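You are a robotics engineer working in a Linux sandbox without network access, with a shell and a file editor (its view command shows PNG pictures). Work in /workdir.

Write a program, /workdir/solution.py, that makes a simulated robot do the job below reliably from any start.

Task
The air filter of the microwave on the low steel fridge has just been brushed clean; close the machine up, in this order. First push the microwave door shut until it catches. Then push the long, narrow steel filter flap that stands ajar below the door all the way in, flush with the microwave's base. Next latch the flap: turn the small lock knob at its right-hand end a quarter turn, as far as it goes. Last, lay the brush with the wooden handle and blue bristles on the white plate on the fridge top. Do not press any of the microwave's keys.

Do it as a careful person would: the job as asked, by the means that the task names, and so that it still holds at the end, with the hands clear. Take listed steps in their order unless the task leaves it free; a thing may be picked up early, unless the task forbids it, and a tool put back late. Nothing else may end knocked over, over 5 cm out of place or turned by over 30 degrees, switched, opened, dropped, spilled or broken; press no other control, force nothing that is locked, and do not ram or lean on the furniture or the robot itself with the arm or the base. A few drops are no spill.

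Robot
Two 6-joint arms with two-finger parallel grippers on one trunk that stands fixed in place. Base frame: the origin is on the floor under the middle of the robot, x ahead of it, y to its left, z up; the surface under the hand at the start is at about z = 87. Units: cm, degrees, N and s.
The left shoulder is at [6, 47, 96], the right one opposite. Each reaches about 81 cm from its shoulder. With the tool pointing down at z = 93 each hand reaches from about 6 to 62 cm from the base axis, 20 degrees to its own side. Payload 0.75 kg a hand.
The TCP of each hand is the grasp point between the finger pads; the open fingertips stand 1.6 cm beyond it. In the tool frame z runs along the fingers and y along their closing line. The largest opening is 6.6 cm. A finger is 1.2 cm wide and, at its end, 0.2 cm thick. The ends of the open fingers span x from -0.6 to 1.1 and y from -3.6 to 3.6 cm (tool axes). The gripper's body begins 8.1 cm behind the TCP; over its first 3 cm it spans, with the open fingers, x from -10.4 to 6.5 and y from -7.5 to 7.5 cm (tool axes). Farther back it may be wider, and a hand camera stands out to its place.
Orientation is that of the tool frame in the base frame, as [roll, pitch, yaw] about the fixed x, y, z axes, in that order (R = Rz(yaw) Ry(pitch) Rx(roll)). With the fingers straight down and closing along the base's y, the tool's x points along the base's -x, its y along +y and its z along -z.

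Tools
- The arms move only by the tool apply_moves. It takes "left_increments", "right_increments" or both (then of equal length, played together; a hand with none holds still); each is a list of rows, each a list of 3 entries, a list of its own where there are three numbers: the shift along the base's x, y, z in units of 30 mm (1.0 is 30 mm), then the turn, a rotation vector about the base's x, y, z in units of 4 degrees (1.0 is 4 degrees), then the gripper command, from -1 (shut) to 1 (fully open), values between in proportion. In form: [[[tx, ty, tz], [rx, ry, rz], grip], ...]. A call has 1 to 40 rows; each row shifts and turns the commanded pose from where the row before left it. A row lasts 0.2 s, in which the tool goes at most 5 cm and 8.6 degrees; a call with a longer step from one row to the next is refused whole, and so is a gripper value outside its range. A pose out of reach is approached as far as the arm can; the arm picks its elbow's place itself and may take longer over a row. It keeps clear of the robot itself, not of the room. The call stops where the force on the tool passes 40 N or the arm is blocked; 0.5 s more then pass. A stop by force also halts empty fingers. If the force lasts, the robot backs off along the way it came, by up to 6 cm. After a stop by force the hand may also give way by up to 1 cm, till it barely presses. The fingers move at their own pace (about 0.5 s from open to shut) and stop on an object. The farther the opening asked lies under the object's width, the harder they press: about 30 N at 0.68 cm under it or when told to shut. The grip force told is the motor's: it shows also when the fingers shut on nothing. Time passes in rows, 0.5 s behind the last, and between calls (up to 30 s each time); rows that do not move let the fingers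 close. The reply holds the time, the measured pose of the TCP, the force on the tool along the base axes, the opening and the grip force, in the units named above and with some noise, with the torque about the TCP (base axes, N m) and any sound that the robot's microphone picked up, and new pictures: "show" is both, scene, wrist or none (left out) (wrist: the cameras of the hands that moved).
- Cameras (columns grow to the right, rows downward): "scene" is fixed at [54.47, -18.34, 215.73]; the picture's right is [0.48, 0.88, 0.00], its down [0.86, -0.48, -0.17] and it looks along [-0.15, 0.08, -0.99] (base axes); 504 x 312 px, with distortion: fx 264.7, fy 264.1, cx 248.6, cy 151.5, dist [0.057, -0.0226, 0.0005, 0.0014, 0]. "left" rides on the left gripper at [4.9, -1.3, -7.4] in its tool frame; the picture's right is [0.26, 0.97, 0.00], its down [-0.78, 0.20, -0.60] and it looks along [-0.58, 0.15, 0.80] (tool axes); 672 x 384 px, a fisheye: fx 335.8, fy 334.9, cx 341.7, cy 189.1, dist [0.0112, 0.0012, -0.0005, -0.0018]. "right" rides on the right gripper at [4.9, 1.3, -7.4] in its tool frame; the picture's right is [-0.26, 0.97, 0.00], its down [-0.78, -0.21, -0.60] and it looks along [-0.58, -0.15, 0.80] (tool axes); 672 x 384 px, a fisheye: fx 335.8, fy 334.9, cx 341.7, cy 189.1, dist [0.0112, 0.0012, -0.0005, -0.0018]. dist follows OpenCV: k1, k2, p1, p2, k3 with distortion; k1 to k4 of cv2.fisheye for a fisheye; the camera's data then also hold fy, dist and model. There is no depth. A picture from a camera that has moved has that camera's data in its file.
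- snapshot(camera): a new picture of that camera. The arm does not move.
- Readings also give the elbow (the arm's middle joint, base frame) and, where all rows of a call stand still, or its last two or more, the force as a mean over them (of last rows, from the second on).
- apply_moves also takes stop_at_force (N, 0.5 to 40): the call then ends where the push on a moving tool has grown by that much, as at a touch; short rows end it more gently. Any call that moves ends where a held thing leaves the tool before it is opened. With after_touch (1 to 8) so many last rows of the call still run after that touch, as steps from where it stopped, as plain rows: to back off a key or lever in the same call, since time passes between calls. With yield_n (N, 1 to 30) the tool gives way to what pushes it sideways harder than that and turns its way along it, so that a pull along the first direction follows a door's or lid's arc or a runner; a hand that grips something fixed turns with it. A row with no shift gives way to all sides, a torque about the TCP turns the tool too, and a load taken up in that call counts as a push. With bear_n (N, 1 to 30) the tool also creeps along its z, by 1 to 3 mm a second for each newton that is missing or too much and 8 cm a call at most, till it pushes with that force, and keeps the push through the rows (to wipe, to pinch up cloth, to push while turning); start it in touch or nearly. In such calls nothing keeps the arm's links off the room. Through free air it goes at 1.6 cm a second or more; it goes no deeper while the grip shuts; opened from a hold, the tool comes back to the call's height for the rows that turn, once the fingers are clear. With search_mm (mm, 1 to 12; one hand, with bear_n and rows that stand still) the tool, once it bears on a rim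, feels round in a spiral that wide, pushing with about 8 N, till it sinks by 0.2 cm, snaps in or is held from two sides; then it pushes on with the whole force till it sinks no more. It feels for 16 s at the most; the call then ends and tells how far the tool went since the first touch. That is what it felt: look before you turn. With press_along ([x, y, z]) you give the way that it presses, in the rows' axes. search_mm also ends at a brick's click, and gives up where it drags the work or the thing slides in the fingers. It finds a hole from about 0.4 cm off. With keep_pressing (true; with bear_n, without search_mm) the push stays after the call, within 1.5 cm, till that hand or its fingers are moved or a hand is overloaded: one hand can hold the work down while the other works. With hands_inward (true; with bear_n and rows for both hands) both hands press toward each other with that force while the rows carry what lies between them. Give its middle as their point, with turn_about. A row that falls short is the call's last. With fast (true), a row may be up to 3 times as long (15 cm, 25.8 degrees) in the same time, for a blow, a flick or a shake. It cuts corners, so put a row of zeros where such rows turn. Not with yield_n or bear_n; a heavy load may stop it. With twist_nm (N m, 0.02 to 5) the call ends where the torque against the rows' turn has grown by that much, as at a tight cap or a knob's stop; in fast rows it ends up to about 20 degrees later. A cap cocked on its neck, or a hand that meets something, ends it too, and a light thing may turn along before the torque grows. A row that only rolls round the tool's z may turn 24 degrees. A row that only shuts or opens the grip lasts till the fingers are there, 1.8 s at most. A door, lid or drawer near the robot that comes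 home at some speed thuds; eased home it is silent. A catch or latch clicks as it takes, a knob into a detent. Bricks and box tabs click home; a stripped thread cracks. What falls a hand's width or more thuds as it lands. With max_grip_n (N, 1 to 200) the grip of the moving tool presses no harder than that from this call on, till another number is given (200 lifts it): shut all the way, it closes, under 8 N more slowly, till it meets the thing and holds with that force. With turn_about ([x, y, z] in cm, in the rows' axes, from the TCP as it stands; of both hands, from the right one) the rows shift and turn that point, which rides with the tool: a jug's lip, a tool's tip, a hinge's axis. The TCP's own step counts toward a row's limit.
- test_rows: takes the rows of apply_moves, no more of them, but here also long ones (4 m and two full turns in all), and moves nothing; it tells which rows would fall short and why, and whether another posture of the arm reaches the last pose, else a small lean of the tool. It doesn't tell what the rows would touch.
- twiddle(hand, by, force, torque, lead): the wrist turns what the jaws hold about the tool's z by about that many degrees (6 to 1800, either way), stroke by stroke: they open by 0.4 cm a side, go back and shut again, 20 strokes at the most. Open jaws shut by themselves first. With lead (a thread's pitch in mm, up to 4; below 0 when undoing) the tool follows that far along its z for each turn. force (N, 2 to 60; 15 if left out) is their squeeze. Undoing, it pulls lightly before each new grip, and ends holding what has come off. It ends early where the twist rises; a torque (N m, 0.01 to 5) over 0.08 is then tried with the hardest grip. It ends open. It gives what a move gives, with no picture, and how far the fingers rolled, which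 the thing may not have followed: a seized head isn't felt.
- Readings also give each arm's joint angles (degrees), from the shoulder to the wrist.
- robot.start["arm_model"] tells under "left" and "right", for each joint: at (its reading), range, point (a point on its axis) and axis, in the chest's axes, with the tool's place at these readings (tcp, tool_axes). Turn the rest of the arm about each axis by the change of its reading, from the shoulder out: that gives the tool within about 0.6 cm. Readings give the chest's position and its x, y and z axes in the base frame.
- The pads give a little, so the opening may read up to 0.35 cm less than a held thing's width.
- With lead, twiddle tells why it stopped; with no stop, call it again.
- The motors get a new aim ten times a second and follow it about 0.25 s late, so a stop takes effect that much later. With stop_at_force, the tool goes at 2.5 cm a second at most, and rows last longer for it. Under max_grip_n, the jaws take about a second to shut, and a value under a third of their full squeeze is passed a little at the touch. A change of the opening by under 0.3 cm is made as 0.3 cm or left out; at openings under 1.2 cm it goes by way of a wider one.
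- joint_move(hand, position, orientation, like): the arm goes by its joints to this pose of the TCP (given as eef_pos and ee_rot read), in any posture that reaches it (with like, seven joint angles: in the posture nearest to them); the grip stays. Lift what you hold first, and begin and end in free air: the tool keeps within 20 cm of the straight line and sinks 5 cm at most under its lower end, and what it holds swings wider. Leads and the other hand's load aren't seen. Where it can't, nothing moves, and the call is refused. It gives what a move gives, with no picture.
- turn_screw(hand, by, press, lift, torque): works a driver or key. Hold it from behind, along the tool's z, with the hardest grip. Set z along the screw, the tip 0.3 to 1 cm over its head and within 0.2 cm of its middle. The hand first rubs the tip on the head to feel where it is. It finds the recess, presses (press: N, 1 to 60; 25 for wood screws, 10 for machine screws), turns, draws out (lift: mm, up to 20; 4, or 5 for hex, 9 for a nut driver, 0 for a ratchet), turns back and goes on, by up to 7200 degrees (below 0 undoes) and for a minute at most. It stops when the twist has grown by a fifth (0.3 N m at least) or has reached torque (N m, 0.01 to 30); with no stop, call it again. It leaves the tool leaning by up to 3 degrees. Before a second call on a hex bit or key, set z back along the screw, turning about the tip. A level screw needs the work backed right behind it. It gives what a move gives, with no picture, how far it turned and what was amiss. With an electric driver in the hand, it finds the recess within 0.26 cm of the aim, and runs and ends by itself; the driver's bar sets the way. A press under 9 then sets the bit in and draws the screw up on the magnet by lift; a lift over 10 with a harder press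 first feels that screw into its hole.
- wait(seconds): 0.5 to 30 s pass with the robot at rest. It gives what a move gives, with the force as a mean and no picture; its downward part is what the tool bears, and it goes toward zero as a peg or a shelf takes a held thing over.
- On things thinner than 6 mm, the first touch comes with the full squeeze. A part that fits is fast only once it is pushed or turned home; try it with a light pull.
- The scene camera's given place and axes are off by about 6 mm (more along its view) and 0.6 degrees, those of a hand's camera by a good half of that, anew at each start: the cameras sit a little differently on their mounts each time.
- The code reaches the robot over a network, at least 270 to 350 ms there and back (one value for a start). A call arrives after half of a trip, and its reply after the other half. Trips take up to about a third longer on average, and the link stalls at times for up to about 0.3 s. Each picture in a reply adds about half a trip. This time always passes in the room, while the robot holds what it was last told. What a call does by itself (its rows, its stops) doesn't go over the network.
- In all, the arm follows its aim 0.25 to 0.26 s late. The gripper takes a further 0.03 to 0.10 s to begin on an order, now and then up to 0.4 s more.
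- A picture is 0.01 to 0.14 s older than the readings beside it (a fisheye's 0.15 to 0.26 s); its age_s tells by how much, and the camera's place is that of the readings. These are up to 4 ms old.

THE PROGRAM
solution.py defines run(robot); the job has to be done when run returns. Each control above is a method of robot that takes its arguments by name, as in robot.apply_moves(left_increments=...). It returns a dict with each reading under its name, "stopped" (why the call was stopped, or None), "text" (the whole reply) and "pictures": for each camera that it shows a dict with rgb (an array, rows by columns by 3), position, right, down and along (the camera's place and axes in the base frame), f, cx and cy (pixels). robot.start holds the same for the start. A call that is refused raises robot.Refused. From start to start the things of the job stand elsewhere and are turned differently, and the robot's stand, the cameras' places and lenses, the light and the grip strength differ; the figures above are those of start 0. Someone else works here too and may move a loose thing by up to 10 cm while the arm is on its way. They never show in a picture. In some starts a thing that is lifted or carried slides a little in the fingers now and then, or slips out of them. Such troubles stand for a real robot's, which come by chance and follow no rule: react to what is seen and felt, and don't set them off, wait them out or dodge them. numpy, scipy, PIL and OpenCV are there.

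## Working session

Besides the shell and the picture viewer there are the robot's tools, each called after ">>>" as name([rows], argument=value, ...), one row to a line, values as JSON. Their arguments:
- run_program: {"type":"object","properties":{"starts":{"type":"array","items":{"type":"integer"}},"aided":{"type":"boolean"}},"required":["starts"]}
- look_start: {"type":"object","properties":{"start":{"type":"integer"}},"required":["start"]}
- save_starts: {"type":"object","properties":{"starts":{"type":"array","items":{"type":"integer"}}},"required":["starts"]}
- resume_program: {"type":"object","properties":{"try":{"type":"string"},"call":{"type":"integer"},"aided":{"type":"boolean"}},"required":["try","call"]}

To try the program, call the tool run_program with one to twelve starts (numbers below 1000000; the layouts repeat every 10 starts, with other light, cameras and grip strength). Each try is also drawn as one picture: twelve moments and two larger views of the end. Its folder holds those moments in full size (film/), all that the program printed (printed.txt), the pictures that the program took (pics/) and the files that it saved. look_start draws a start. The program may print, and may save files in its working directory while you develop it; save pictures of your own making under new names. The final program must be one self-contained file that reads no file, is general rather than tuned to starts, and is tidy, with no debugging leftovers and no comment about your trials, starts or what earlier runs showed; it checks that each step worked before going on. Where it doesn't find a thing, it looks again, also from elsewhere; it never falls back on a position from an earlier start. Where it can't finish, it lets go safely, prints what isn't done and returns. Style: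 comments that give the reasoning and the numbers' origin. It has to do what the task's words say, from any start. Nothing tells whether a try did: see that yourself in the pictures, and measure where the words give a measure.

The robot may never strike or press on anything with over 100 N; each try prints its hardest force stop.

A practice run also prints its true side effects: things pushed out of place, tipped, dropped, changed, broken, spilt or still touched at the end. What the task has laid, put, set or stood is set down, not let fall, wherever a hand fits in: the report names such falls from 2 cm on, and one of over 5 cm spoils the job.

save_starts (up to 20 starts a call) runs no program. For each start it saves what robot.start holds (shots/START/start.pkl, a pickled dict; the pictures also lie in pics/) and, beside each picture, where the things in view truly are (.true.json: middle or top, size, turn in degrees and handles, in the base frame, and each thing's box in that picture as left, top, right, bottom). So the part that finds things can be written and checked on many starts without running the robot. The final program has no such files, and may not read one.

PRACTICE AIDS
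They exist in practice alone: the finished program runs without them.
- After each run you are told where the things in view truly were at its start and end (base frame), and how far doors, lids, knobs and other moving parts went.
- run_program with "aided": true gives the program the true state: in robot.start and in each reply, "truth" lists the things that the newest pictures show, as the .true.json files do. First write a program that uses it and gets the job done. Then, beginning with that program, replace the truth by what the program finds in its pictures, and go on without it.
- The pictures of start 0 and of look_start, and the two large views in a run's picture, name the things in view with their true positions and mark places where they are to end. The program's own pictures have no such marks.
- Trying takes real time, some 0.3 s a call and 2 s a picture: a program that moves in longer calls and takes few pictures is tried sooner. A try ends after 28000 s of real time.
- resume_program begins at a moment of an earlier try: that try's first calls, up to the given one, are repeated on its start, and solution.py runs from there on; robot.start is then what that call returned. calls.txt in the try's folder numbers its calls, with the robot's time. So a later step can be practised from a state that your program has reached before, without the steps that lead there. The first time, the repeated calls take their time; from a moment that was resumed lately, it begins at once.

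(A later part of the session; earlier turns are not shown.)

>>> run_program(starts=[520,3141,7262,91803,644,25005,386,140737,5558,999,60421,80817])

```text
start 520: the program ran to its end; ended at 171 s after 95 calls; force stops 0; side effects: none; picture: runs/023_start520/film.png
truly, at the start (base frame, cm): microwave door middle [37.5, 20.7, 107.2], turned to 20.0 degrees (shut 0.0, open 105.0); air filter flap middle [39.8, 15.0, 88.6], turned to 15.0 degrees (shut 0.0, open 60.0); filter lock knob middle [32.8, -9.1, 88.7], turned to 90.0 degrees (shut 0.0, open 90.0); pastry brush middle [44.7, -24.8, 87.6], turned 60.0 degrees; side plate middle [67.2, -33.7, 88.0], turned 167.0 degrees; number one key middle [44.0, -7.5, 113.1], slid to -0.0 (shut 0.0, open 0.2); number three key middle [44.0, -7.5, 109.6], slid to -0.0 (shut 0.0, open 0.2); half power key middle [44.0, -5.2, 111.8], slid to -0.0 (shut 0.0, open 0.2); medium power key middle [44.0, -5.2, 109.7], slid to -0.0 (shut 0.0, open 0.2); double portion key middle [44.0, -5.2, 96.2], slid to -0.0 (shut 0.0, open 0.2)
truly, at the end (base frame, cm): microwave door middle [44.9, 19.4, 107.2], turned to 0.0 degrees (shut 0.0, open 105.0); pastry brush middle [66.6, -34.1, 89.5], turned 12.0 degrees; side plate middle [67.2, -33.7, 88.0], turned 167.0 degrees; half power key middle [44.0, -5.2, 111.8], slid to -0.0 (shut 0.0, open 0.2); medium power key middle [44.0, -5.2, 109.7], slid to -0.0 (shut 0.0, open 0.2); full power key middle [44.0, -5.2, 107.7], slid to -0.0 (shut 0.0, open 0.2); double portion key middle [44.0, -5.2, 96.2], slid to -0.0 (shut 0.0, open 0.2); wing dish middle [59.3, 18.4, 95.7], turned -90.0 degrees
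truly, parts that move: microwave door turns from 0 (shut) to 105 (open) degrees: 20 at the start, 0 to 20 on the way, 0 at the end; air filter flap turns from 0 (shut) to 60 (open) degrees: 15 at the start, -0 to 15 on the way, 0.1 at the end; filter lock knob turns from 0 (shut) to 90 (open) degrees: 90 at the start, -0 to 90 on the way, -0 at the end; number one key slides from 0 (shut) to 2 (open) mm: -0 at the start, -0 to -0 on the way, -0 at the end; number three key slides from 0 (shut) to 2 (open) mm: -0 at the start, -0 to -0 on the way, -0 at the end; half power key slides from 0 (shut) to 2 (open) mm: -0 at the start, -0 to -0 on the way, -0 at the end; medium power key slides from 0 (shut) to 2 (open) mm: -0 at the start, -0 to -0 on the way, -0 at the end; double portion key slides from 0 (shut) to 2 (open) mm: -0 at the start, -0 to -0 on the way, -0 at the end
The door is shut, the flap is in and latched, and the brush lies on the plate.

start 3141: the program ran to its end; ended at 164 s after 91 calls; force stops 0; side effects: none; picture: runs/023_start3141/film.png
truly, at the start (base frame, cm): microwave door middle [42.5, 20.7, 107.2], turned to 20.0 degrees (shut 0.0, open 105.0); air filter flap middle [44.8, 15.0, 88.6], turned to 15.0 degrees (shut 0.0, open 60.0); filter lock knob middle [37.8, -9.1, 88.7], turned to 90.0 degrees (shut 0.0, open 90.0); pastry brush middle [41.9, -25.0, 87.6], turned -55.0 degrees; side plate middle [65.2, -28.3, 88.0], turned 81.0 degrees; number two key middle [49.0, -9.7, 113.1], slid to -0.0 (shut 0.0, open 0.2); number four key middle [49.0, -9.7, 109.6], slid to -0.0 (shut 0.0, open 0.2); number six key middle [49.0, -9.7, 106.1], slid to -0.0 (shut 0.0, open 0.2); number eight key middle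 [49.0, -9.7, 102.5], slid to -0.0 (shut 0.0, open 0.2); chicken drumette middle [60.2, 23.4, 96.4], turned 33.0 degrees; wing dish middle [64.3, 18.4, 95.7], turned -90.0 degrees
truly, at the end (base frame, cm): microwave door middle [49.9, 19.4, 107.2], turned to 0.0 degrees (shut 0.0, open 105.0); air filter flap middle [51.6, 14.1, 88.6], turned to 0.1 degrees (shut 0.0, open 60.0); filter lock knob middle [51.0, -11.0, 88.6], turned to -0.0 degrees (shut 0.0, open 90.0); pastry brush middle [64.2, -28.8, 89.4], turned 19.0 degrees; side plate middle [65.3, -28.3, 88.0], turned 81.0 degrees; number two key middle [49.0, -9.7, 113.1], slid to -0.0 (shut 0.0, open 0.2); number four key middle [49.0, -9.7, 109.6], slid to -0.0 (shut 0.0, open 0.2); number six key middle [49.0, -9.7, 106.1], slid to -0.0 (shut 0.0, open 0.2); medium power key middle [49.0, -5.2, 109.7], slid to -0.0 (shut 0.0, open 0.2); number eight key middle [49.0, -9.7, 102.5], slid to -0.0 (shut 0.0, open 0.2); full power key middle [49.0, -5.2, 107.7], slid to -0.0 (shut 0.0, open 0.2); time key middle [49.0, -5.2, 104.9], slid to -0.0 (shut 0.0, open 0.2); chicken drumette middle [60.2, 23.4, 96.4], turned 33.0 degrees; wing dish middle [64.3, 18.4, 95.7], turned -90.0 degrees
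truly, parts that move: microwave door turns from 0 (shut) to 105 (open) degrees: 20 at the start, 0 to 20 on the way, 0 at the end; air filter flap turns from 0 (shut) to 60 (open) degrees: 15 at the start, -0 to 15 on the way, 0.1 at the end; filter lock knob turns from 0 (shut) to 90 (open) degrees: 90 at the start, -0 to 90 on the way, -0 at the end; number two key slides from 0 (shut) to 2 (open) mm: -0 at the start, -0 to -0 on the way, -0 at the end; number four key slides from 0 (shut) to 2 (open) mm: -0 at the start, -0 to -0 on the way, -0 at the end; number six key slides from 0 (shut) to 2 (open) mm: -0 at the start, -0 to -0 on the way, -0 at the end; number eight key slides from 0 (shut) to 2 (open) mm: -0 at the start, -0 to -0 on the way, -0 at the end; number one key slides from 0 (shut) to 2 (open) mm: -0 at the start, -0 to -0 on the way, -0 at the end
The door is shut, the flap is in and latched, and the brush lies on the plate.

start 7262: the program ran to its end; ended at 185 s after 98 calls; force stops 0; side effects: none; picture: runs/023_start7262/film.png
truly, at the start (base frame, cm): microwave door middle [42.5, 20.7, 107.2], turned to 20.0 degrees (shut 0.0, open 105.0); air filter flap middle [44.8, 15.0, 88.6], turned to 15.0 degrees (shut 0.0, open 60.0); filter lock knob middle [37.8, -9.1, 88.7], turned to 90.0 degrees (shut 0.0, open 90.0); pastry brush middle [47.7, -20.8, 87.6], turned -162.0 degrees; side plate middle [73.4, -30.4, 88.0], turned -26.0 degrees
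truly, at the end (base frame, cm): microwave door middle [49.9, 19.4, 107.2], turned to 0.0 degrees (shut 0.0, open 105.0); pastry brush middle [74.1, -30.1, 89.5], turned -166.0 degrees; side plate middle [73.4, -30.4, 88.0], turned -26.0 degrees; defrost key middle [49.0, -5.2, 113.8], slid to -0.0 (shut 0.0, open 0.2); half power key middle [49.0, -5.2, 111.8], slid to -0.0 (shut 0.0, open 0.2); medium power key middle [49.0, -5.2, 109.7], slid to -0.0 (shut 0.0, open 0.2); full power key middle [49.0, -5.2, 107.7], slid to -0.0 (shut 0.0, open 0.2); wing dish middle [64.3, 18.4, 95.7], turned -90.0 degrees; chicken wing flat middle [65.3, 12.1, 96.4], turned -166.0 degrees
truly, parts that move: microwave door turns from 0 (shut) to 105 (open) degrees: 20 at the start, 0 to 20 on the way, 0 at the end; air filter flap turns from 0 (shut) to 60 (open) degrees: 15 at the start, -0 to 15 on the way, 0.1 at the end; filter lock knob turns from 0 (shut) to 90 (open) degrees: 90 at the start, -0 to 90 on the way, 0 at the end; number two key slides from 0 (shut) to 2 (open) mm: -0 at the start, -0 to -0 on the way, -0 at the end; number four key slides from 0 (shut) to 2 (open) mm: -0 at the start, -0 to -0 on the way, -0 at the end; number one key slides from 0 (shut) to 2 (open) mm: -0 at the start, -0 to -0 on the way, -0 at the end; number six key slides from 0 (shut) to 2 (open) mm: -0 at the start, -0 to -0 on the way, -0 at the end; number three key slides from 0 (shut) to 2 (open) mm: -0 at the start, -0 to -0 on the way, -0 at the end
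Once more: the brush is not where it was.
The door is shut, the flap is in and latched, and the brush lies on the plate.

start 91803: the program ran to its end; ended at 159 s after 88 calls; force stops 0; side effects: none; picture: runs/023_start91803/film.png
truly, at the start (base frame, cm): microwave door middle [37.5, 20.7, 107.2], turned to 20.0 degrees (shut 0.0, open 105.0); air filter flap middle [39.8, 15.0, 88.6], turned to 15.0 degrees (shut 0.0, open 60.0); filter lock knob middle [32.8, -9.1, 88.7], turned to 90.0 degrees (shut 0.0, open 90.0); pastry brush middle [40.4, -25.9, 87.6], turned -150.0 degrees; side plate middle [65.5, -26.0, 88.0], turned 3.0 degrees; number two key middle [44.0, -9.7, 113.1], slid to -0.0 (shut 0.0, open 0.2); number four key middle [44.0, -9.7, 109.6], slid to -0.0 (shut 0.0, open 0.2); number six key middle [44.0, -9.7, 106.1], slid to -0.0 (shut 0.0, open 0.2); number eight key middle [44.0, -9.7, 102.5], slid to -0.0 (shut 0.0, open 0.2); number zero key middle [44.0, -9.7, 99.0], slid to -0.0 (shut 0.0, open 0.2); ten more seconds key middle [44.0, -8.6, 96.2], slid to -0.0 (shut 0.0, open 0.2); chicken drumette middle [55.2, 23.4, 96.4], turned 33.0 degrees; chicken wing flat middle [55.9, 16.8, 96.3], turned -66.0 degrees
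truly, at the end (base frame, cm): microwave door middle [44.9, 19.4, 107.2], turned to 0.0 degrees (shut 0.0, open 105.0); pastry brush middle [66.7, -25.8, 89.4], turned -161.0 degrees; side plate middle [65.5, -26.0, 88.0], turned 3.0 degrees; chicken drumette middle [55.2, 23.4, 96.4], turned 33.0 degrees; chicken wing flat middle [55.9, 16.8, 96.3], turned -66.0 degrees; chicken drumette middle [59.3, 18.6, 96.6], turned 115.0 degrees; wing dish middle [59.3, 18.4, 95.7], turned -90.0 degrees; chicken wing flat middle [60.3, 12.1, 96.4], turned -166.0 degrees
truly, parts that move: microwave door turns from 0 (shut) to 105 (open) degrees: 20 at the start, 0 to 20 on the way, 0 at the end; air filter flap turns from 0 (shut) to 60 (open) degrees: 15 at the start, -0 to 15 on the way, 0 at the end; filter lock knob turns from 0 (shut) to 90 (open) degrees: 90 at the start, -0 to 90 on the way, 0.1 at the end; number two key slides from 0 (shut) to 2 (open) mm: -0 at the start, -0 to -0 on the way, -0 at the end; number four key slides from 0 (shut) to 2 (open) mm: -0 at the start, -0 to -0 on the way, -0 at the end; number six key slides from 0 (shut) to 2 (open) mm: -0 at the start, -0 to -0 on the way, -0 at the end; number eight key slides from 0 (shut) to 2 (open) mm: -0 at the start, -0 to -0 on the way, -0 at the end; number zero key slides from 0 (shut) to 2 (open) mm: -0 at the start, -0 to -0 on the way, -0 at the end
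The door is shut, the flap is in and latched, and the brush lies on the plate.

start 644: the program ran to its end; ended at 167 s after 93 calls; force stops 0; side effects: none; picture: runs/023_start644/film.png
truly, at the start (base frame, cm): microwave door middle [42.5, 20.7, 107.2], turned to 20.0 degrees (shut 0.0, open 105.0); air filter flap middle [44.8, 15.0, 88.6], turned to 15.0 degrees (shut 0.0, open 60.0); filter lock knob middle [37.8, -9.1, 88.7], turned to 90.0 degrees (shut 0.0, open 90.0); pastry brush middle [43.8, -25.9, 87.6], turned 93.0 degrees; side plate middle [66.8, -26.9, 88.0], turned 84.0 degrees; number six key middle [49.0, -9.7, 106.1], slid to -0.0 (shut 0.0, open 0.2); number eight key middle [49.0, -9.7, 102.5], slid to -0.0 (shut 0.0, open 0.2); number zero key middle [49.0, -9.7, 99.0], slid to -0.0 (shut 0.0, open 0.2); number nine key middle [49.0, -7.4, 99.0], slid to -0.0 (shut 0.0, open 0.2); start key middle [49.0, -5.2, 98.8], slid to -0.0 (shut 0.0, open 0.2); ten more seconds key middle [49.0, -8.6, 96.2], slid to -0.0 (shut 0.0, open 0.2); double portion key middle [49.0, -5.2, 96.2], slid to -0.0 (shut 0.0, open 0.2)
truly, at the end (base frame, cm): microwave door middle [49.9, 19.4, 107.2], turned to 0.0 degrees (shut 0.0, open 105.0); pastry brush middle [65.7, -27.4, 89.4], turned 20.0 degrees; side plate middle [66.9, -26.9, 88.0], turned 84.0 degrees; defrost key middle [49.0, -5.2, 113.8], slid to -0.0 (shut 0.0, open 0.2); half power key middle [49.0, -5.2, 111.8], slid to -0.0 (shut 0.0, open 0.2); medium power key middle [49.0, -5.2, 109.7], slid to -0.0 (shut 0.0, open 0.2); full power key middle [49.0, -5.2, 107.7], slid to -0.0 (shut 0.0, open 0.2); number nine key middle [49.0, -7.4, 99.0], slid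 to -0.0 (shut 0.0, open 0.2); ten more seconds key middle [49.0, -8.6, 96.2], slid to -0.0 (shut 0.0, open 0.2); start key middle [49.0, -5.2, 98.8], slid to -0.0 (shut 0.0, open 0.2); double portion key middle [49.0, -5.2, 96.2], slid to -0.0 (shut 0.0, open 0.2); chicken wing flat middle [60.9, 16.8, 96.3], turned -66.0 degrees; wing dish middle [64.3, 18.4, 95.7], turned -90.0 degrees; chicken wing flat middle [65.3, 12.1, 96.4], turned -166.0 degrees
truly, parts that move: microwave door turns from 0 (shut) to 105 (open) degrees: 20 at the start, 0 to 20 on the way, 0 at the end; air filter flap turns from 0 (shut) to 60 (open) degrees: 15 at the start, 0 to 15 on the way, 0 at the end; filter lock knob turns from 0 (shut) to 90 (open) degrees: 90 at the start, -0 to 90 on the way, -0 at the end; number six key slides from 0 (shut) to 2 (open) mm: -0 at the start, -0 to -0 on the way, -0 at the end; number eight key slides from 0 (shut) to 2 (open) mm: -0 at the start, -0 to -0 on the way, -0 at the end; number zero key slides from 0 (shut) to 2 (open) mm: -0 at the start, -0 to -0 on the way, -0 at the end; number nine key slides from 0 (shut) to 2 (open) mm: -0 at the start, -0 to -0 on the way, -0 at the end; start key slides from 0 (shut) to 2 (open) mm: -0 at the start, -0 to -0 on the way, -0 at the end
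The door is shut, the flap is in and latched, and the brush lies on the plate.

start 25005: the program ran to its end; ended at 194 s after 104 calls; force stops 0; side effects: none; picture: runs/023_start25005/film.png
truly, at the start (base frame, cm): microwave door middle [47.5, 20.7, 107.2], turned to 20.0 degrees (shut 0.0, open 105.0); air filter flap middle [49.8, 15.0, 88.6], turned to 15.0 degrees (shut 0.0, open 60.0); filter lock knob middle [42.8, -9.1, 88.7], turned to 90.0 degrees (shut 0.0, open 90.0); pastry brush middle [53.6, -33.1, 87.6], turned 117.0 degrees; side plate middle [76.4, -34.0, 88.0], turned 179.0 degrees; number two key middle [54.0, -9.7, 113.1], slid to -0.0 (shut 0.0, open 0.2); number one key middle [54.0, -7.5, 113.1], slid to -0.0 (shut 0.0, open 0.2); number four key middle [54.0, -9.7, 109.6], slid to -0.0 (shut 0.0, open 0.2); number three key middle [54.0, -7.5, 109.6], slid to -0.0 (shut 0.0, open 0.2); number six key middle [54.0, -9.7, 106.1], slid to -0.0 (shut 0.0, open 0.2); number five key middle [54.0, -7.5, 106.1], slid to -0.0 (shut 0.0, open 0.2); number eight key middle [54.0, -9.7, 102.5], slid to -0.0 (shut 0.0, open 0.2); number seven key middle [54.0, -7.5, 102.5], slid to -0.0 (shut 0.0, open 0.2); number zero key middle [54.0, -9.7, 99.0], slid to -0.0 (shut 0.0, open 0.2); number nine key middle [54.0, -7.5, 99.0], slid to -0.0 (shut 0.0, open 0.2); ten more seconds key middle [54.0, -8.6, 96.2], slid to -0.0 (shut 0.0, open 0.2)
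truly, at the end (base frame, cm): microwave door middle [54.9, 19.4, 107.2], turned to 0.0 degrees (shut 0.0, open 105.0); pastry brush middle [76.9, -34.0, 89.5], turned -168.0 degrees; side plate middle [76.4, -34.0, 88.0], turned 179.0 degrees; defrost key middle [54.0, -5.2, 113.8], slid to -0.0 (shut 0.0, open 0.2); half power key middle [54.0, -5.2, 111.8], slid to -0.0 (shut 0.0, open 0.2); medium power key middle [54.0, -5.2, 109.7], slid to -0.0 (shut 0.0, open 0.2); full power key middle [54.0, -5.2, 107.7], slid to -0.0 (shut 0.0, open 0.2); chicken drumette middle [62.4, 15.6, 96.5], turned 110.0 degrees; wing dish middle [69.3, 18.4, 95.7], turned -90.0 degrees; chicken wing flat middle [70.3, 12.1, 96.4], turned -166.0 degrees
truly, parts that move: microwave door turns from 0 (shut) to 105 (open) degrees: 20 at the start, 0 to 20 on the way, 0 at the end; air filter flap turns from 0 (shut) to 60 (open) degrees: 15 at the start, -0 to 15 on the way, 0 at the end; filter lock knob turns from 0 (shut) to 90 (open) degrees: 90 at the start, -0 to 90 on the way, 0.1 at the end; number two key slides from 0 (shut) to 2 (open) mm: -0 at the start, -0 to -0 on the way, -0 at the end; number one key slides from 0 (shut) to 2 (open) mm: -0 at the start, -0 to -0 on the way, -0 at the end; number four key slides from 0 (shut) to 2 (open) mm: -0 at the start, -0 to -0 on the way, -0 at the end; number three key slides from 0 (shut) to 2 (open) mm: -0 at the start, -0 to -0 on the way, -0 at the end; number six key slides from 0 (shut) to 2 (open) mm: -0 at the start, -0 to -0 on the way, -0 at the end
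Once more: the brush is not where it was.
The door is shut, the flap is in and latched, and the brush lies on the plate.

start 386: the program ran to its end; ended at 196 s after 99 calls; force stops 0; side effects: none; picture: runs/023_start386/film.png
truly, at the start (base frame, cm): microwave door middle [42.5, 15.7, 107.2], turned to 20.0 degrees (shut 0.0, open 105.0); air filter flap middle [44.8, 10.0, 88.6], turned to 15.0 degrees (shut 0.0, open 60.0); filter lock knob middle [37.8, -14.1, 88.7], turned to 90.0 degrees (shut 0.0, open 90.0); pastry brush middle [40.2, -34.1, 87.6], turned 44.0 degrees; side plate middle [65.5, -38.8, 88.0], turned 96.0 degrees; half power key middle [49.0, -10.2, 111.8], slid to -0.0 (shut 0.0, open 0.2); medium power key middle [49.0, -10.2, 109.7], slid to -0.0 (shut 0.0, open 0.2); full power key middle [49.0, -10.2, 107.7], slid to -0.0 (shut 0.0, open 0.2); number nine key middle [49.0, -12.4, 99.0], slid to -0.0 (shut 0.0, open 0.2); ten more seconds key middle [49.0, -13.6, 96.2], slid to -0.0 (shut 0.0, open 0.2)
truly, at the end (base frame, cm): microwave door middle [49.9, 14.4, 107.2], turned to 0.0 degrees (shut 0.0, open 105.0); filter lock knob middle [51.0, -16.0, 88.6], turned to -0.0 degrees (shut 0.0, open 90.0); pastry brush middle [64.2, -39.3, 89.4], turned 8.0 degrees; side plate middle [65.6, -38.8, 88.0], turned 96.0 degrees; number nine key middle [49.0, -12.4, 99.0], slid to -0.0 (shut 0.0, open 0.2); ten more seconds key middle [49.0, -13.6, 96.2], slid to -0.0 (shut 0.0, open 0.2); chicken drumette middle [60.2, 18.4, 96.4], turned 33.0 degrees; chicken wing flat middle [60.9, 11.8, 96.3], turned -66.0 degrees; chicken drumette middle [64.3, 13.6, 96.6], turned 115.0 degrees; wing dish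 middle [64.2, 13.4, 95.7], turned -90.0 degrees; chicken wing flat middle [65.3, 7.1, 96.4], turned -166.0 degrees
truly, parts that move: microwave door turns from 0 (shut) to 105 (open) degrees: 20 at the start, 0 to 20 on the way, 0 at the end; air filter flap turns from 0 (shut) to 60 (open) degrees: 15 at the start, -0 to 15 on the way, 0.1 at the end; filter lock knob turns from 0 (shut) to 90 (open) degrees: 90 at the start, -0 to 90 on the way, -0 at the end; half power key slides from 0 (shut) to 2 (open) mm: -0 at the start, -0 to -0 on the way, -0 at the end; medium power key slides from 0 (shut) to 2 (open) mm: -0 at the start, -0 to -0 on the way, -0 at the end; full power key slides from 0 (shut) to 2 (open) mm: -0 at the start, -0 to -0 on the way, -0 at the end; number nine key slides from 0 (shut) to 2 (open) mm: -0 at the start, -0 to -0 on the way, -0 at the end; ten more seconds key slides from 0 (shut) to 2 (open) mm: -0 at the start, -0 to -0 on the way, -0 at the end
Once more: the brush is not where it was.
The door is shut, the flap is in and latched, and the brush lies on the plate.

start 140737: the program ran to its end; ended at 172 s after 90 calls; force stops 0; side effects: none; picture: runs/023_start140737/film.png
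truly, at the start (base frame, cm): microwave door middle [37.5, 20.7, 107.2], turned to 20.0 degrees (shut 0.0, open 105.0); air filter flap middle [39.8, 15.0, 88.6], turned to 15.0 degrees (shut 0.0, open 60.0); filter lock knob middle [32.8, -9.1, 88.7], turned to 90.0 degrees (shut 0.0, open 90.0); pastry brush middle [44.3, -30.7, 87.6], turned 74.0 degrees; side plate middle [63.4, -27.6, 88.0], turned 71.0 degrees; defrost key middle [44.0, -5.2, 113.8], slid to -0.0 (shut 0.0, open 0.2); half power key middle [44.0, -5.2, 111.8], slid to -0.0 (shut 0.0, open 0.2); medium power key middle [44.0, -5.2, 109.7], slid to -0.0 (shut 0.0, open 0.2); full power key middle [44.0, -5.2, 107.7], slid to -0.0 (shut 0.0, open 0.2)
truly, at the end (base frame, cm): microwave door middle [44.9, 19.4, 107.2], turned to 0.0 degrees (shut 0.0, open 105.0); pastry brush middle [62.4, -28.1, 89.4], turned 19.0 degrees; side plate middle [63.5, -27.6, 88.0], turned 71.0 degrees; medium power key middle [44.0, -5.2, 109.7], slid to -0.0 (shut 0.0, open 0.2); wing dish middle [59.3, 18.4, 95.7], turned -90.0 degrees; chicken wing flat middle [62.8, 19.5, 96.5], turned -70.0 degrees
truly, parts that move: microwave door turns from 0 (shut) to 105 (open) degrees: 20 at the start, 0 to 20 on the way, 0 at the end; air filter flap turns from 0 (shut) to 60 (open) degrees: 15 at the start, -0 to 15 on the way, 0.1 at the end; filter lock knob turns from 0 (shut) to 90 (open) degrees: 90 at the start, -0 to 90 on the way, -0 at the end; defrost key slides from 0 (shut) to 2 (open) mm: -0 at the start, -0 to -0 on the way, -0 at the end; half power key slides from 0 (shut) to 2 (open) mm: -0 at the start, -0 to -0 on the way, -0 at the end; medium power key slides from 0 (shut) to 2 (open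) mm: -0 at the start, -0 to -0 on the way, -0 at the end; full power key slides from 0 (shut) to 2 (open) mm: -0 at the start, -0 to -0 on the way, -0 at the end; number two key slides from 0 (shut) to 2 (open) mm: -0 at the start, -0 to -0 on the way, -0 at the end
The door is shut, the flap is in and latched, and the brush lies on the plate.

start 5558: the program ran to its end; ended at 175 s after 97 calls; force stops 0; side effects: none; picture: runs/023_start5558/film.png
truly, at the start (base frame, cm): microwave door middle [42.5, 20.7, 107.2], turned to 20.0 degrees (shut 0.0, open 105.0); air filter flap middle [44.8, 15.0, 88.6], turned to 15.0 degrees (shut 0.0, open 60.0); filter lock knob middle [37.8, -9.1, 88.7], turned to 90.0 degrees (shut 0.0, open 90.0); pastry brush middle [39.3, -25.9, 87.6], turned -74.0 degrees; side plate middle [64.2, -30.8, 88.0], turned -112.0 degrees; number two key middle [49.0, -9.7, 113.1], slid to -0.0 (shut 0.0, open 0.2); number four key middle [49.0, -9.7, 109.6], slid to -0.0 (shut 0.0, open 0.2); number six key middle [49.0, -9.7, 106.1], slid to -0.0 (shut 0.0, open 0.2); number eight key middle [49.0, -9.7, 102.5], slid to -0.0 (shut 0.0, open 0.2); number zero key middle [49.0, -9.7, 99.0], slid to -0.0 (shut 0.0, open 0.2); ten more seconds key middle [49.0, -8.6, 96.2], slid to -0.0 (shut 0.0, open 0.2); double portion key middle [49.0, -5.2, 96.2], slid to -0.0 (shut 0.0, open 0.2)
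truly, at the end (base frame, cm): microwave door middle [49.9, 19.4, 107.2], turned to 0.0 degrees (shut 0.0, open 105.0); pastry brush middle [62.4, -31.1, 89.3], turned 17.0 degrees; side plate middle [64.2, -30.8, 88.0], turned -112.0 degrees; medium power key middle [49.0, -5.2, 109.7], slid to -0.0 (shut 0.0, open 0.2); full power key middle [49.0, -5.2, 107.7], slid to -0.0 (shut 0.0, open 0.2); time key middle [49.0, -5.2, 104.9], slid to -0.0 (shut 0.0, open 0.2); double portion key middle [49.0, -5.2, 96.2], slid to -0.0 (shut 0.0, open 0.2); chicken drumette middle [64.3, 18.6, 96.6], turned 115.0 degrees; wing dish middle [64.3, 18.4, 95.7], turned -90.0 degrees; chicken wing flat middle [65.3, 12.1, 96.4], turned -166.0 degrees
truly, parts that move: microwave door turns from 0 (shut) to 105 (open) degrees: 20 at the start, 0 to 20 on the way, 0 at the end; air filter flap turns from 0 (shut) to 60 (open) degrees: 15 at the start, -0 to 15 on the way, 0.1 at the end; filter lock knob turns from 0 (shut) to 90 (open) degrees: 90 at the start, -0 to 90 on the way, 0.1 at the end; number two key slides from 0 (shut) to 2 (open) mm: -0 at the start, -0 to -0 on the way, -0 at the end; number four key slides from 0 (shut) to 2 (open) mm: -0 at the start, -0 to -0 on the way, -0 at the end; number six key slides from 0 (shut) to 2 (open) mm: -0 at the start, -0 to -0 on the way, -0 at the end; number eight key slides from 0 (shut) to 2 (open) mm: -0 at the start, -0 to -0 on the way, -0 at the end; number zero key slides from 0 (shut) to 2 (open) mm: -0 at the start, -0 to -0 on the way, -0 at the end
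The door is shut, the flap is in and latched, and the brush lies on the plate.

start 999: the program ran to its end; ended at 163 s after 91 calls; force stops 0; side effects: none; picture: runs/023_start999/film.png
truly, at the start (base frame, cm): microwave door middle [37.5, 20.7, 107.2], turned to 20.0 degrees (shut 0.0, open 105.0); air filter flap middle [39.8, 15.0, 88.6], turned to 15.0 degrees (shut 0.0, open 60.0); filter lock knob middle [32.8, -9.1, 88.7], turned to 90.0 degrees (shut 0.0, open 90.0); pastry brush middle [33.5, -17.8, 87.6], turned -66.0 degrees; side plate middle [61.2, -33.9, 88.0], turned -74.0 degrees; defrost key middle [44.0, -5.2, 113.8], slid to -0.0 (shut 0.0, open 0.2); half power key middle [44.0, -5.2, 111.8], slid to -0.0 (shut 0.0, open 0.2); medium power key middle [44.0, -5.2, 109.7], slid to -0.0 (shut 0.0, open 0.2); full power key middle [44.0, -5.2, 107.7], slid to -0.0 (shut 0.0, open 0.2)
truly, at the end (base frame, cm): microwave door middle [44.9, 19.4, 107.2], turned to 0.0 degrees (shut 0.0, open 105.0); pastry brush middle [59.5, -34.5, 89.3], turned 15.0 degrees; side plate middle [61.2, -33.9, 88.0], turned -74.0 degrees; half power key middle [44.0, -5.2, 111.8], slid to -0.0 (shut 0.0, open 0.2); medium power key middle [44.0, -5.2, 109.7], slid to -0.0 (shut 0.0, open 0.2); full power key middle [44.0, -5.2, 107.7], slid to -0.0 (shut 0.0, open 0.2); chicken drumette middle [59.3, 18.6, 96.6], turned 115.0 degrees; wing dish middle [59.3, 18.4, 95.7], turned -90.0 degrees; chicken wing flat middle [60.3, 12.1, 96.4], turned -166.0 degrees
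truly, parts that move: microwave door turns from 0 (shut) to 105 (open) degrees: 20 at the start, 0 to 20 on the way, 0 at the end; air filter flap turns from 0 (shut) to 60 (open) degrees: 15 at the start, 0 to 15 on the way, 0 at the end; filter lock knob turns from 0 (shut) to 90 (open) degrees: 90 at the start, -0 to 90 on the way, -0 at the end; defrost key slides from 0 (shut) to 2 (open) mm: -0 at the start, -0 to -0 on the way, -0 at the end; half power key slides from 0 (shut) to 2 (open) mm: -0 at the start, -0 to -0 on the way, -0 at the end; medium power key slides from 0 (shut) to 2 (open) mm: -0 at the start, -0 to -0 on the way, -0 at the end; full power key slides from 0 (shut) to 2 (open) mm: -0 at the start, -0 to -0 on the way, -0 at the end; number two key slides from 0 (shut) to 2 (open) mm: -0 at the start, -0 to -0 on the way, -0 at the end
The door is shut, the flap is in and latched, and the brush lies on the plate.

start 60421: the program ran to its end; ended at 172 s after 93 calls; force stops 0; side effects: none; picture: runs/023_start60421/film.png
truly, at the start (base frame, cm): microwave door middle [42.5, 20.7, 107.2], turned to 20.0 degrees (shut 0.0, open 105.0); air filter flap middle [44.8, 15.0, 88.6], turned to 15.0 degrees (shut 0.0, open 60.0); filter lock knob middle [37.8, -9.1, 88.7], turned to 90.0 degrees (shut 0.0, open 90.0); pastry brush middle [41.9, -25.0, 87.6], turned -55.0 degrees; side plate middle [65.2, -28.3, 88.0], turned 81.0 degrees; number six key middle [49.0, -9.7, 106.1], slid to -0.0 (shut 0.0, open 0.2); number eight key middle [49.0, -9.7, 102.5], slid to -0.0 (shut 0.0, open 0.2); number zero key middle [49.0, -9.7, 99.0], slid to -0.0 (shut 0.0, open 0.2); ten more seconds key middle [49.0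, -8.6, 96.2], slid to -0.0 (shut 0.0, open 0.2); chicken drumette middle [60.2, 23.4, 96.4], turned 33.0 degrees
truly, at the end (base frame, cm): microwave door middle [49.9, 19.4, 107.2], turned to 0.0 degrees (shut 0.0, open 105.0); pastry brush middle [63.8, -28.8, 89.4], turned 18.0 degrees; side plate middle [65.2, -28.3, 88.0], turned 81.0 degrees; time key middle [49.0, -5.2, 104.9], slid to -0.0 (shut 0.0, open 0.2); chicken drumette middle [60.2, 23.4, 96.4], turned 33.0 degrees; chicken drumette middle [64.3, 18.6, 96.6], turned 115.0 degrees; wing dish middle [64.3, 18.4, 95.7], turned -90.0 degrees; chicken wing flat middle [67.8, 19.5, 96.5], turned -70.0 degrees
truly, parts that move: microwave door turns from 0 (shut) to 105 (open) degrees: 20 at the start, 0 to 20 on the way, 0 at the end; air filter flap turns from 0 (shut) to 60 (open) degrees: 15 at the start, -0 to 15 on the way, 0 at the end; filter lock knob turns from 0 (shut) to 90 (open) degrees: 90 at the start, -0 to 90 on the way, -0 at the end; number six key slides from 0 (shut) to 2 (open) mm: -0 at the start, -0 to -0 on the way, -0 at the end; number eight key slides from 0 (shut) to 2 (open) mm: -0 at the start, -0 to -0 on the way, -0 at the end; number zero key slides from 0 (shut) to 2 (open) mm: -0 at the start, -0 to -0 on the way, -0 at the end; ten more seconds key slides from 0 (shut) to 2 (open) mm: -0 at the start, -0 to -0 on the way, -0 at the end; number two key slides from 0 (shut) to 2 (open) mm: -0 at the start, -0 to -0 on the way, -0 at the end
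The door is shut, the flap is in and latched, and the brush lies on the plate.

start 80817: the program ran to its end; ended at 153 s after 84 calls; force stops 0; side effects: none; picture: runs/023_start80817/film.png
truly, at the start (base frame, cm): microwave door middle [37.5, 20.7, 107.2], turned to 20.0 degrees (shut 0.0, open 105.0); air filter flap middle [39.8, 15.0, 88.6], turned to 15.0 degrees (shut 0.0, open 60.0); filter lock knob middle [32.8, -9.1, 88.7], turned to 90.0 degrees (shut 0.0, open 90.0); pastry brush middle [44.3, -30.7, 87.6], turned 74.0 degrees; side plate middle [63.4, -27.6, 88.0], turned 71.0 degrees; half power key middle [44.0, -5.2, 111.8], slid to -0.0 (shut 0.0, open 0.2); medium power key middle [44.0, -5.2, 109.7], slid to -0.0 (shut 0.0, open 0.2); full power key middle [44.0, -5.2, 107.7], slid to -0.0 (shut 0.0, open 0.2); time key middle [44.0, -5.2, 104.9], slid to -0.0 (shut 0.0, open 0.2)
truly, at the end (base frame, cm): microwave door middle [44.9, 19.4, 107.2], turned to 0.0 degrees (shut 0.0, open 105.0); pastry brush middle [62.2, -28.0, 89.4], turned 19.0 degrees; side plate middle [63.4, -27.6, 88.0], turned 71.0 degrees; half power key middle [44.0, -5.2, 111.8], slid to -0.0 (shut 0.0, open 0.2); medium power key middle [44.0, -5.2, 109.7], slid to -0.0 (shut 0.0, open 0.2); full power key middle [44.0, -5.2, 107.7], slid to -0.0 (shut 0.0, open 0.2); wing dish middle [59.3, 18.4, 95.7], turned -90.0 degrees
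truly, parts that move: microwave door turns from 0 (shut) to 105 (open) degrees: 20 at the start, -0 to 20 on the way, 0 at the end; air filter flap turns from 0 (shut) to 60 (open) degrees: 15 at the start, -0 to 15 on the way, 0 at the end; filter lock knob turns from 0 (shut) to 90 (open) degrees: 90 at the start, -0 to 90 on the way, -0 at the end; half power key slides from 0 (shut) to 2 (open) mm: -0 at the start, -0 to -0 on the way, -0 at the end; medium power key slides from 0 (shut) to 2 (open) mm: -0 at the start, -0 to -0 on the way, -0 at the end; full power key slides from 0 (shut) to 2 (open) mm: -0 at the start, -0 to -0 on the way, -0 at the end; time key slides from 0 (shut) to 2 (open) mm: -0 at the start, -0 to -0 on the way, -0 at the end; number two key slides from 0 (shut) to 2 (open) mm: -0 at the start, -0 to -0 on the way, -0 at the end
The door is shut, the flap is in and latched, and the brush lies on the plate.
```

```bash
cd /workdir && cp solution.py final_v2.py && python3 - <<'X'
from PIL import Image, ImageDraw
import glob
ds=sorted(glob.glob('runs/023_start*'))
W=Image.new('RGB',(4*400,3*250))
for i,d in enumerate(ds):
    im=Image.open(d+'/film.png').convert('RGB')
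    c=im.crop((0,600,640,1000)).resize((400,250))
    ImageDraw.Draw(c).text((4,4),d.split('start')[1],fill='red')
    W.paste(c,((i%4)*400,(i//4)*250))
W.save('pics/ends023.png')
X
ls runs/023_start520; grep -il thud runs/023_start*/* 2>/dev/null
```

```text
calls.txt
film
film.png
pics
printed.txt
solution.py
```

View /workdir/pics/ends023.png

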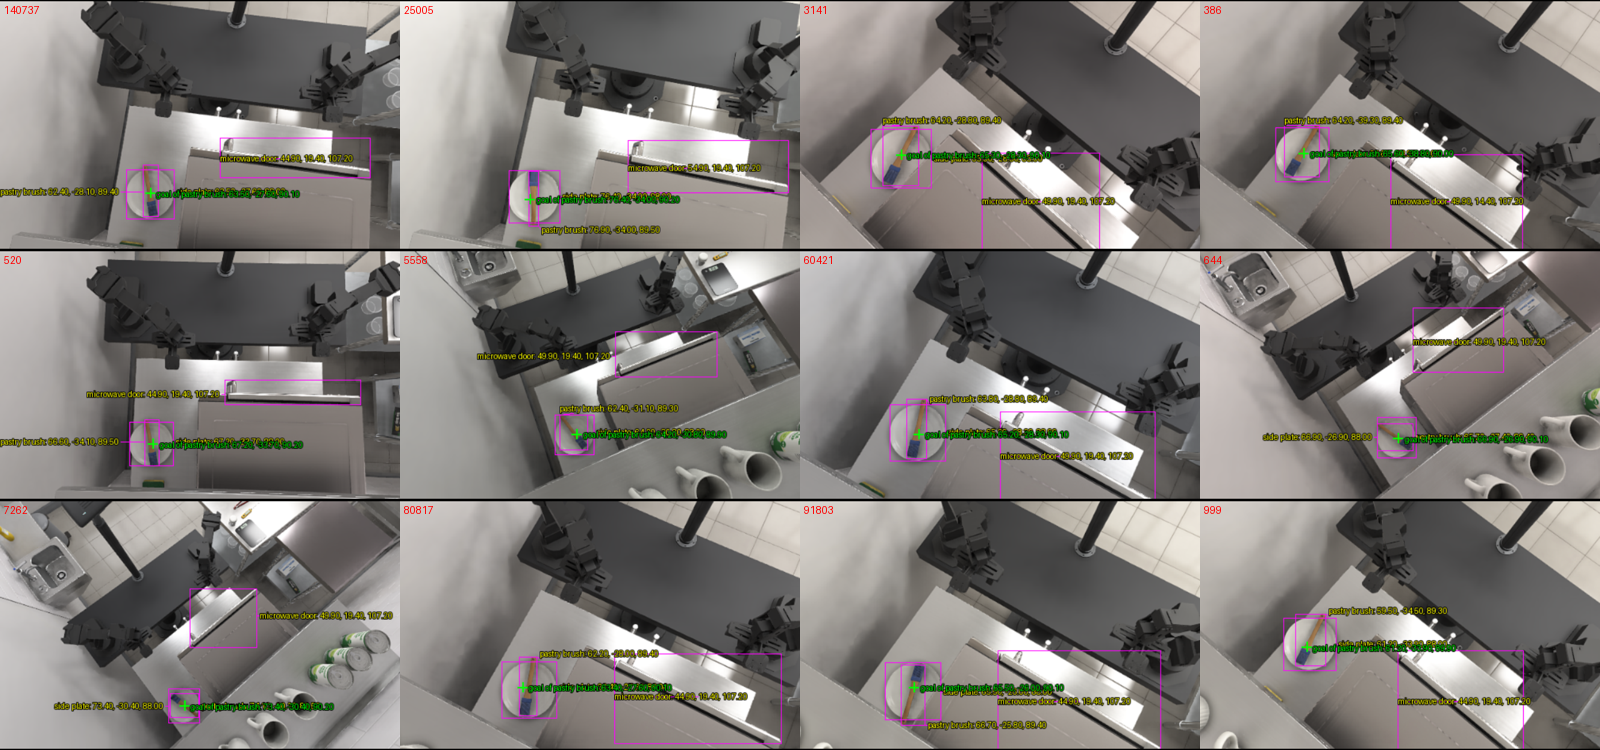

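View /workdir/runs/023_start25005/film.png

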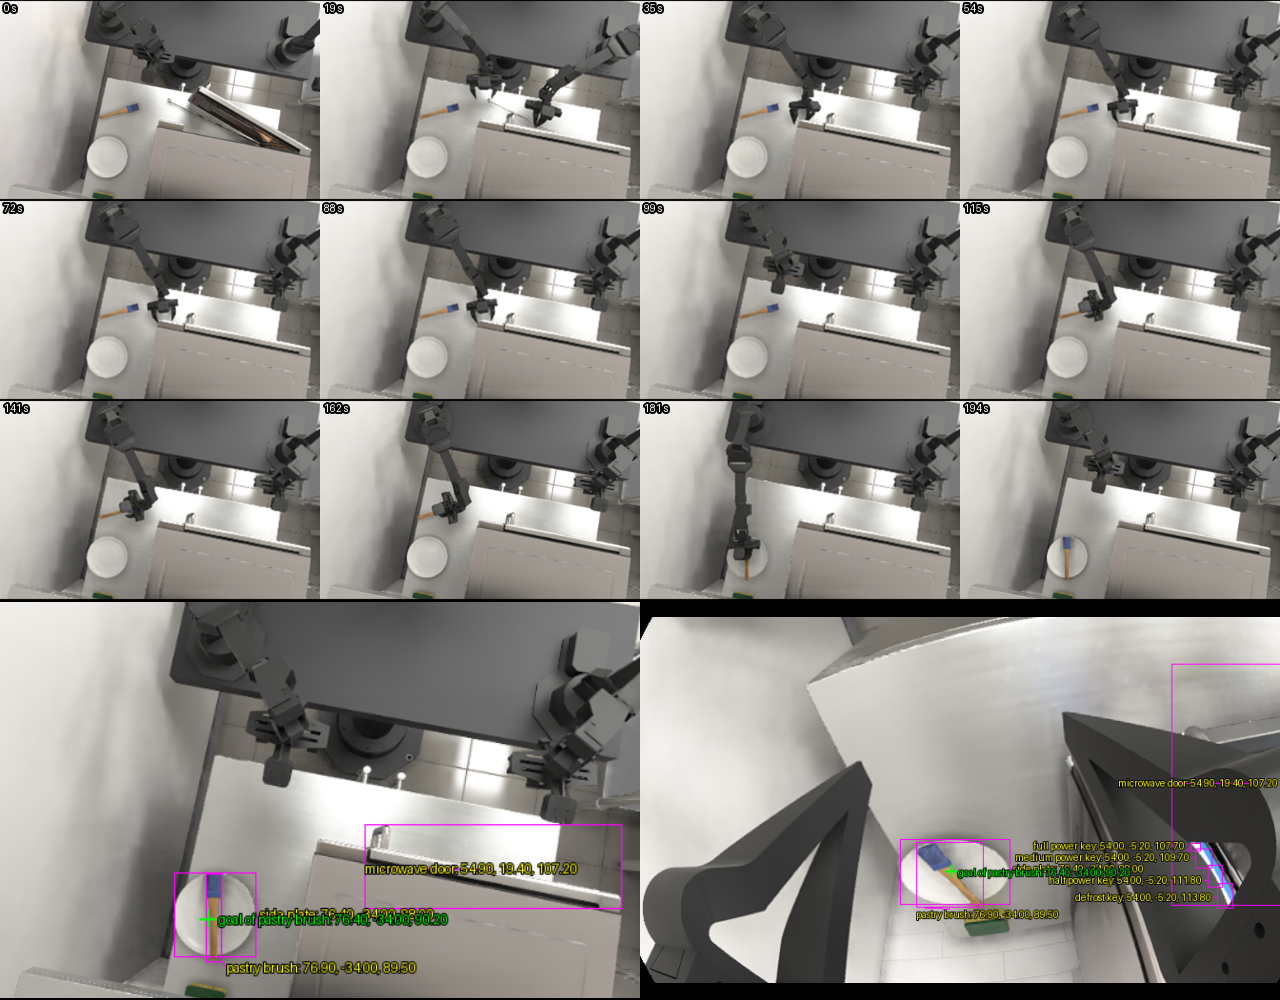

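>>> run_program(starts=[101,4721,661237])

```text
start 101: the program ran to its end; ended at 167 s after 95 calls; force stops 0; side effects: none; picture: runs/024_start101/film.png
truly, at the start (base frame, cm): microwave door middle [42.5, 20.7, 107.2], turned to 20.0 degrees (shut 0.0, open 105.0); air filter flap middle [44.8, 15.0, 88.6], turned to 15.0 degrees (shut 0.0, open 60.0); filter lock knob middle [37.8, -9.1, 88.7], turned to 90.0 degrees (shut 0.0, open 90.0); pastry brush middle [41.9, -25.0, 87.6], turned -55.0 degrees; side plate middle [65.2, -28.3, 88.0], turned 81.0 degrees
truly, at the end (base frame, cm): microwave door middle [49.9, 19.4, 107.2], turned to 0.0 degrees (shut 0.0, open 105.0); pastry brush middle [63.4, -28.8, 89.3], turned 18.0 degrees; side plate middle [65.3, -28.3, 88.0], turned 81.0 degrees; wing dish middle [64.2, 18.4, 95.7], turned -90.0 degrees; chicken wing flat middle [67.8, 19.6, 96.5], turned -70.0 degrees
truly, parts that move: microwave door turns from 0 (shut) to 105 (open) degrees: 20 at the start, 0 to 20 on the way, 0 at the end; air filter flap turns from 0 (shut) to 60 (open) degrees: 15 at the start, -0 to 15 on the way, 0 at the end; filter lock knob turns from 0 (shut) to 90 (open) degrees: 90 at the start, -0 to 90 on the way, -0 at the end; number two key slides from 0 (shut) to 2 (open) mm: -0 at the start, -0 to -0 on the way, -0 at the end; number four key slides from 0 (shut) to 2 (open) mm: -0 at the start, -0 to -0 on the way, -0 at the end; number six key slides from 0 (shut) to 2 (open) mm: -0 at the start, -0 to -0 on the way, -0 at the end; number one key slides from 0 (shut) to 2 (open) mm: -0 at the start, -0 to -0 on the way, -0 at the end; number three key slides from 0 (shut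) to 2 (open) mm: -0 at the start, -0 to -0 on the way, -0 at the end
The door is shut, the flap is in and latched, and the brush lies on the plate.

start 4721: the program ran to its end; ended at 169 s after 97 calls; force stops 0; side effects: none; picture: runs/024_start4721/film.png
truly, at the start (base frame, cm): microwave door middle [42.5, 20.7, 107.2], turned to 20.0 degrees (shut 0.0, open 105.0); air filter flap middle [44.8, 15.0, 88.6], turned to 15.0 degrees (shut 0.0, open 60.0); filter lock knob middle [37.8, -9.1, 88.7], turned to 90.0 degrees (shut 0.0, open 90.0); pastry brush middle [41.9, -25.0, 87.6], turned -55.0 degrees; side plate middle [65.2, -28.3, 88.0], turned 81.0 degrees; number two key middle [49.0, -9.7, 113.1], slid to -0.0 (shut 0.0, open 0.2); number four key middle [49.0, -9.7, 109.6], slid to -0.0 (shut 0.0, open 0.2); number six key middle [49.0, -9.7, 106.1], slid to -0.0 (shut 0.0, open 0.2); number eight key middle [49.0, -9.7, 102.5], slid to -0.0 (shut 0.0, open 0.2); number zero key middle [49.0, -9.7, 99.0], slid to -0.0 (shut 0.0, open 0.2); ten more seconds key middle [49.0, -8.6, 96.2], slid to -0.0 (shut 0.0, open 0.2)
truly, at the end (base frame, cm): microwave door middle [49.9, 19.4, 107.2], turned to 0.0 degrees (shut 0.0, open 105.0); filter lock knob middle [51.1, -11.0, 88.6], turned to -0.0 degrees (shut 0.0, open 90.0); pastry brush middle [63.4, -28.8, 89.3], turned 18.0 degrees; side plate middle [65.2, -28.3, 88.0], turned 81.0 degrees; wing dish middle [64.2, 18.4, 95.7], turned -90.0 degrees
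truly, parts that move: microwave door turns from 0 (shut) to 105 (open) degrees: 20 at the start, -0 to 20 on the way, 0 at the end; air filter flap turns from 0 (shut) to 60 (open) degrees: 15 at the start, -0 to 15 on the way, 0 at the end; filter lock knob turns from 0 (shut) to 90 (open) degrees: 90 at the start, -0 to 90 on the way, -0 at the end; number two key slides from 0 (shut) to 2 (open) mm: -0 at the start, -0 to -0 on the way, -0 at the end; number four key slides from 0 (shut) to 2 (open) mm: -0 at the start, -0 to -0 on the way, -0 at the end; number six key slides from 0 (shut) to 2 (open) mm: -0 at the start, -0 to -0 on the way, -0 at the end; number eight key slides from 0 (shut) to 2 (open) mm: -0 at the start, -0 to -0 on the way, -0 at the end; number zero key slides from 0 (shut) to 2 (open) mm: -0 at the start, -0 to -0 on the way, -0 at the end
The door is shut, the flap is in and latched, and the brush lies on the plate.

start 661237: the program ran to its end; ended at 201 s after 105 calls; force stops 0; side effects: none; picture: runs/024_start661237/film.png
truly, at the start (base frame, cm): microwave door middle [37.5, 20.7, 107.2], turned to 20.0 degrees (shut 0.0, open 105.0); air filter flap middle [39.8, 15.0, 88.6], turned to 15.0 degrees (shut 0.0, open 60.0); filter lock knob middle [32.8, -9.1, 88.7], turned to 90.0 degrees (shut 0.0, open 90.0); pastry brush middle [44.3, -30.7, 87.6], turned 74.0 degrees; side plate middle [63.4, -27.6, 88.0], turned 71.0 degrees; defrost key middle [44.0, -5.2, 113.8], slid to -0.0 (shut 0.0, open 0.2); half power key middle [44.0, -5.2, 111.8], slid to -0.0 (shut 0.0, open 0.2); medium power key middle [44.0, -5.2, 109.7], slid to -0.0 (shut 0.0, open 0.2); full power key middle [44.0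, -5.2, 107.7], slid to -0.0 (shut 0.0, open 0.2); chicken drumette middle [55.2, 23.4, 96.4], turned 33.0 degrees
truly, at the end (base frame, cm): microwave door middle [44.9, 19.4, 107.2], turned to 0.0 degrees (shut 0.0, open 105.0); pastry brush middle [62.0, -28.2, 89.3], turned 19.0 degrees; side plate middle [63.5, -27.6, 88.0], turned 71.0 degrees; defrost key middle [44.0, -5.2, 113.8], slid to -0.0 (shut 0.0, open 0.2); half power key middle [44.0, -5.2, 111.8], slid to -0.0 (shut 0.0, open 0.2); medium power key middle [44.0, -5.2, 109.7], slid to -0.0 (shut 0.0, open 0.2); full power key middle [44.0, -5.2, 107.7], slid to -0.0 (shut 0.0, open 0.2); chicken drumette middle [55.2, 23.4, 96.4], turned 33.0 degrees; wing dish middle [59.2, 18.4, 95.7], turned -90.0 degrees; chicken wing flat middle [62.8, 19.6, 96.5], turned -70.0 degrees
truly, parts that move: microwave door turns from 0 (shut) to 105 (open) degrees: 20 at the start, 0 to 20 on the way, 0 at the end; air filter flap turns from 0 (shut) to 60 (open) degrees: 15 at the start, -0 to 15 on the way, 0.1 at the end; filter lock knob turns from 0 (shut) to 90 (open) degrees: 90 at the start, -0 to 90 on the way, -0 at the end; defrost key slides from 0 (shut) to 2 (open) mm: -0 at the start, -0 to -0 on the way, -0 at the end; half power key slides from 0 (shut) to 2 (open) mm: -0 at the start, -0 to -0 on the way, -0 at the end; medium power key slides from 0 (shut) to 2 (open) mm: -0 at the start, -0 to -0 on the way, -0 at the end; full power key slides from 0 (shut) to 2 (open) mm: -0 at the start, -0 to -0 on the way, -0 at the end; number two key slides from 0 (shut) to 2 (open) mm: -0 at the start, -0 to -0 on the way, -0 at the end
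Once more: the brush is not where it was.
The door is shut, the flap is in and latched, and the brush lies on the plate.
```

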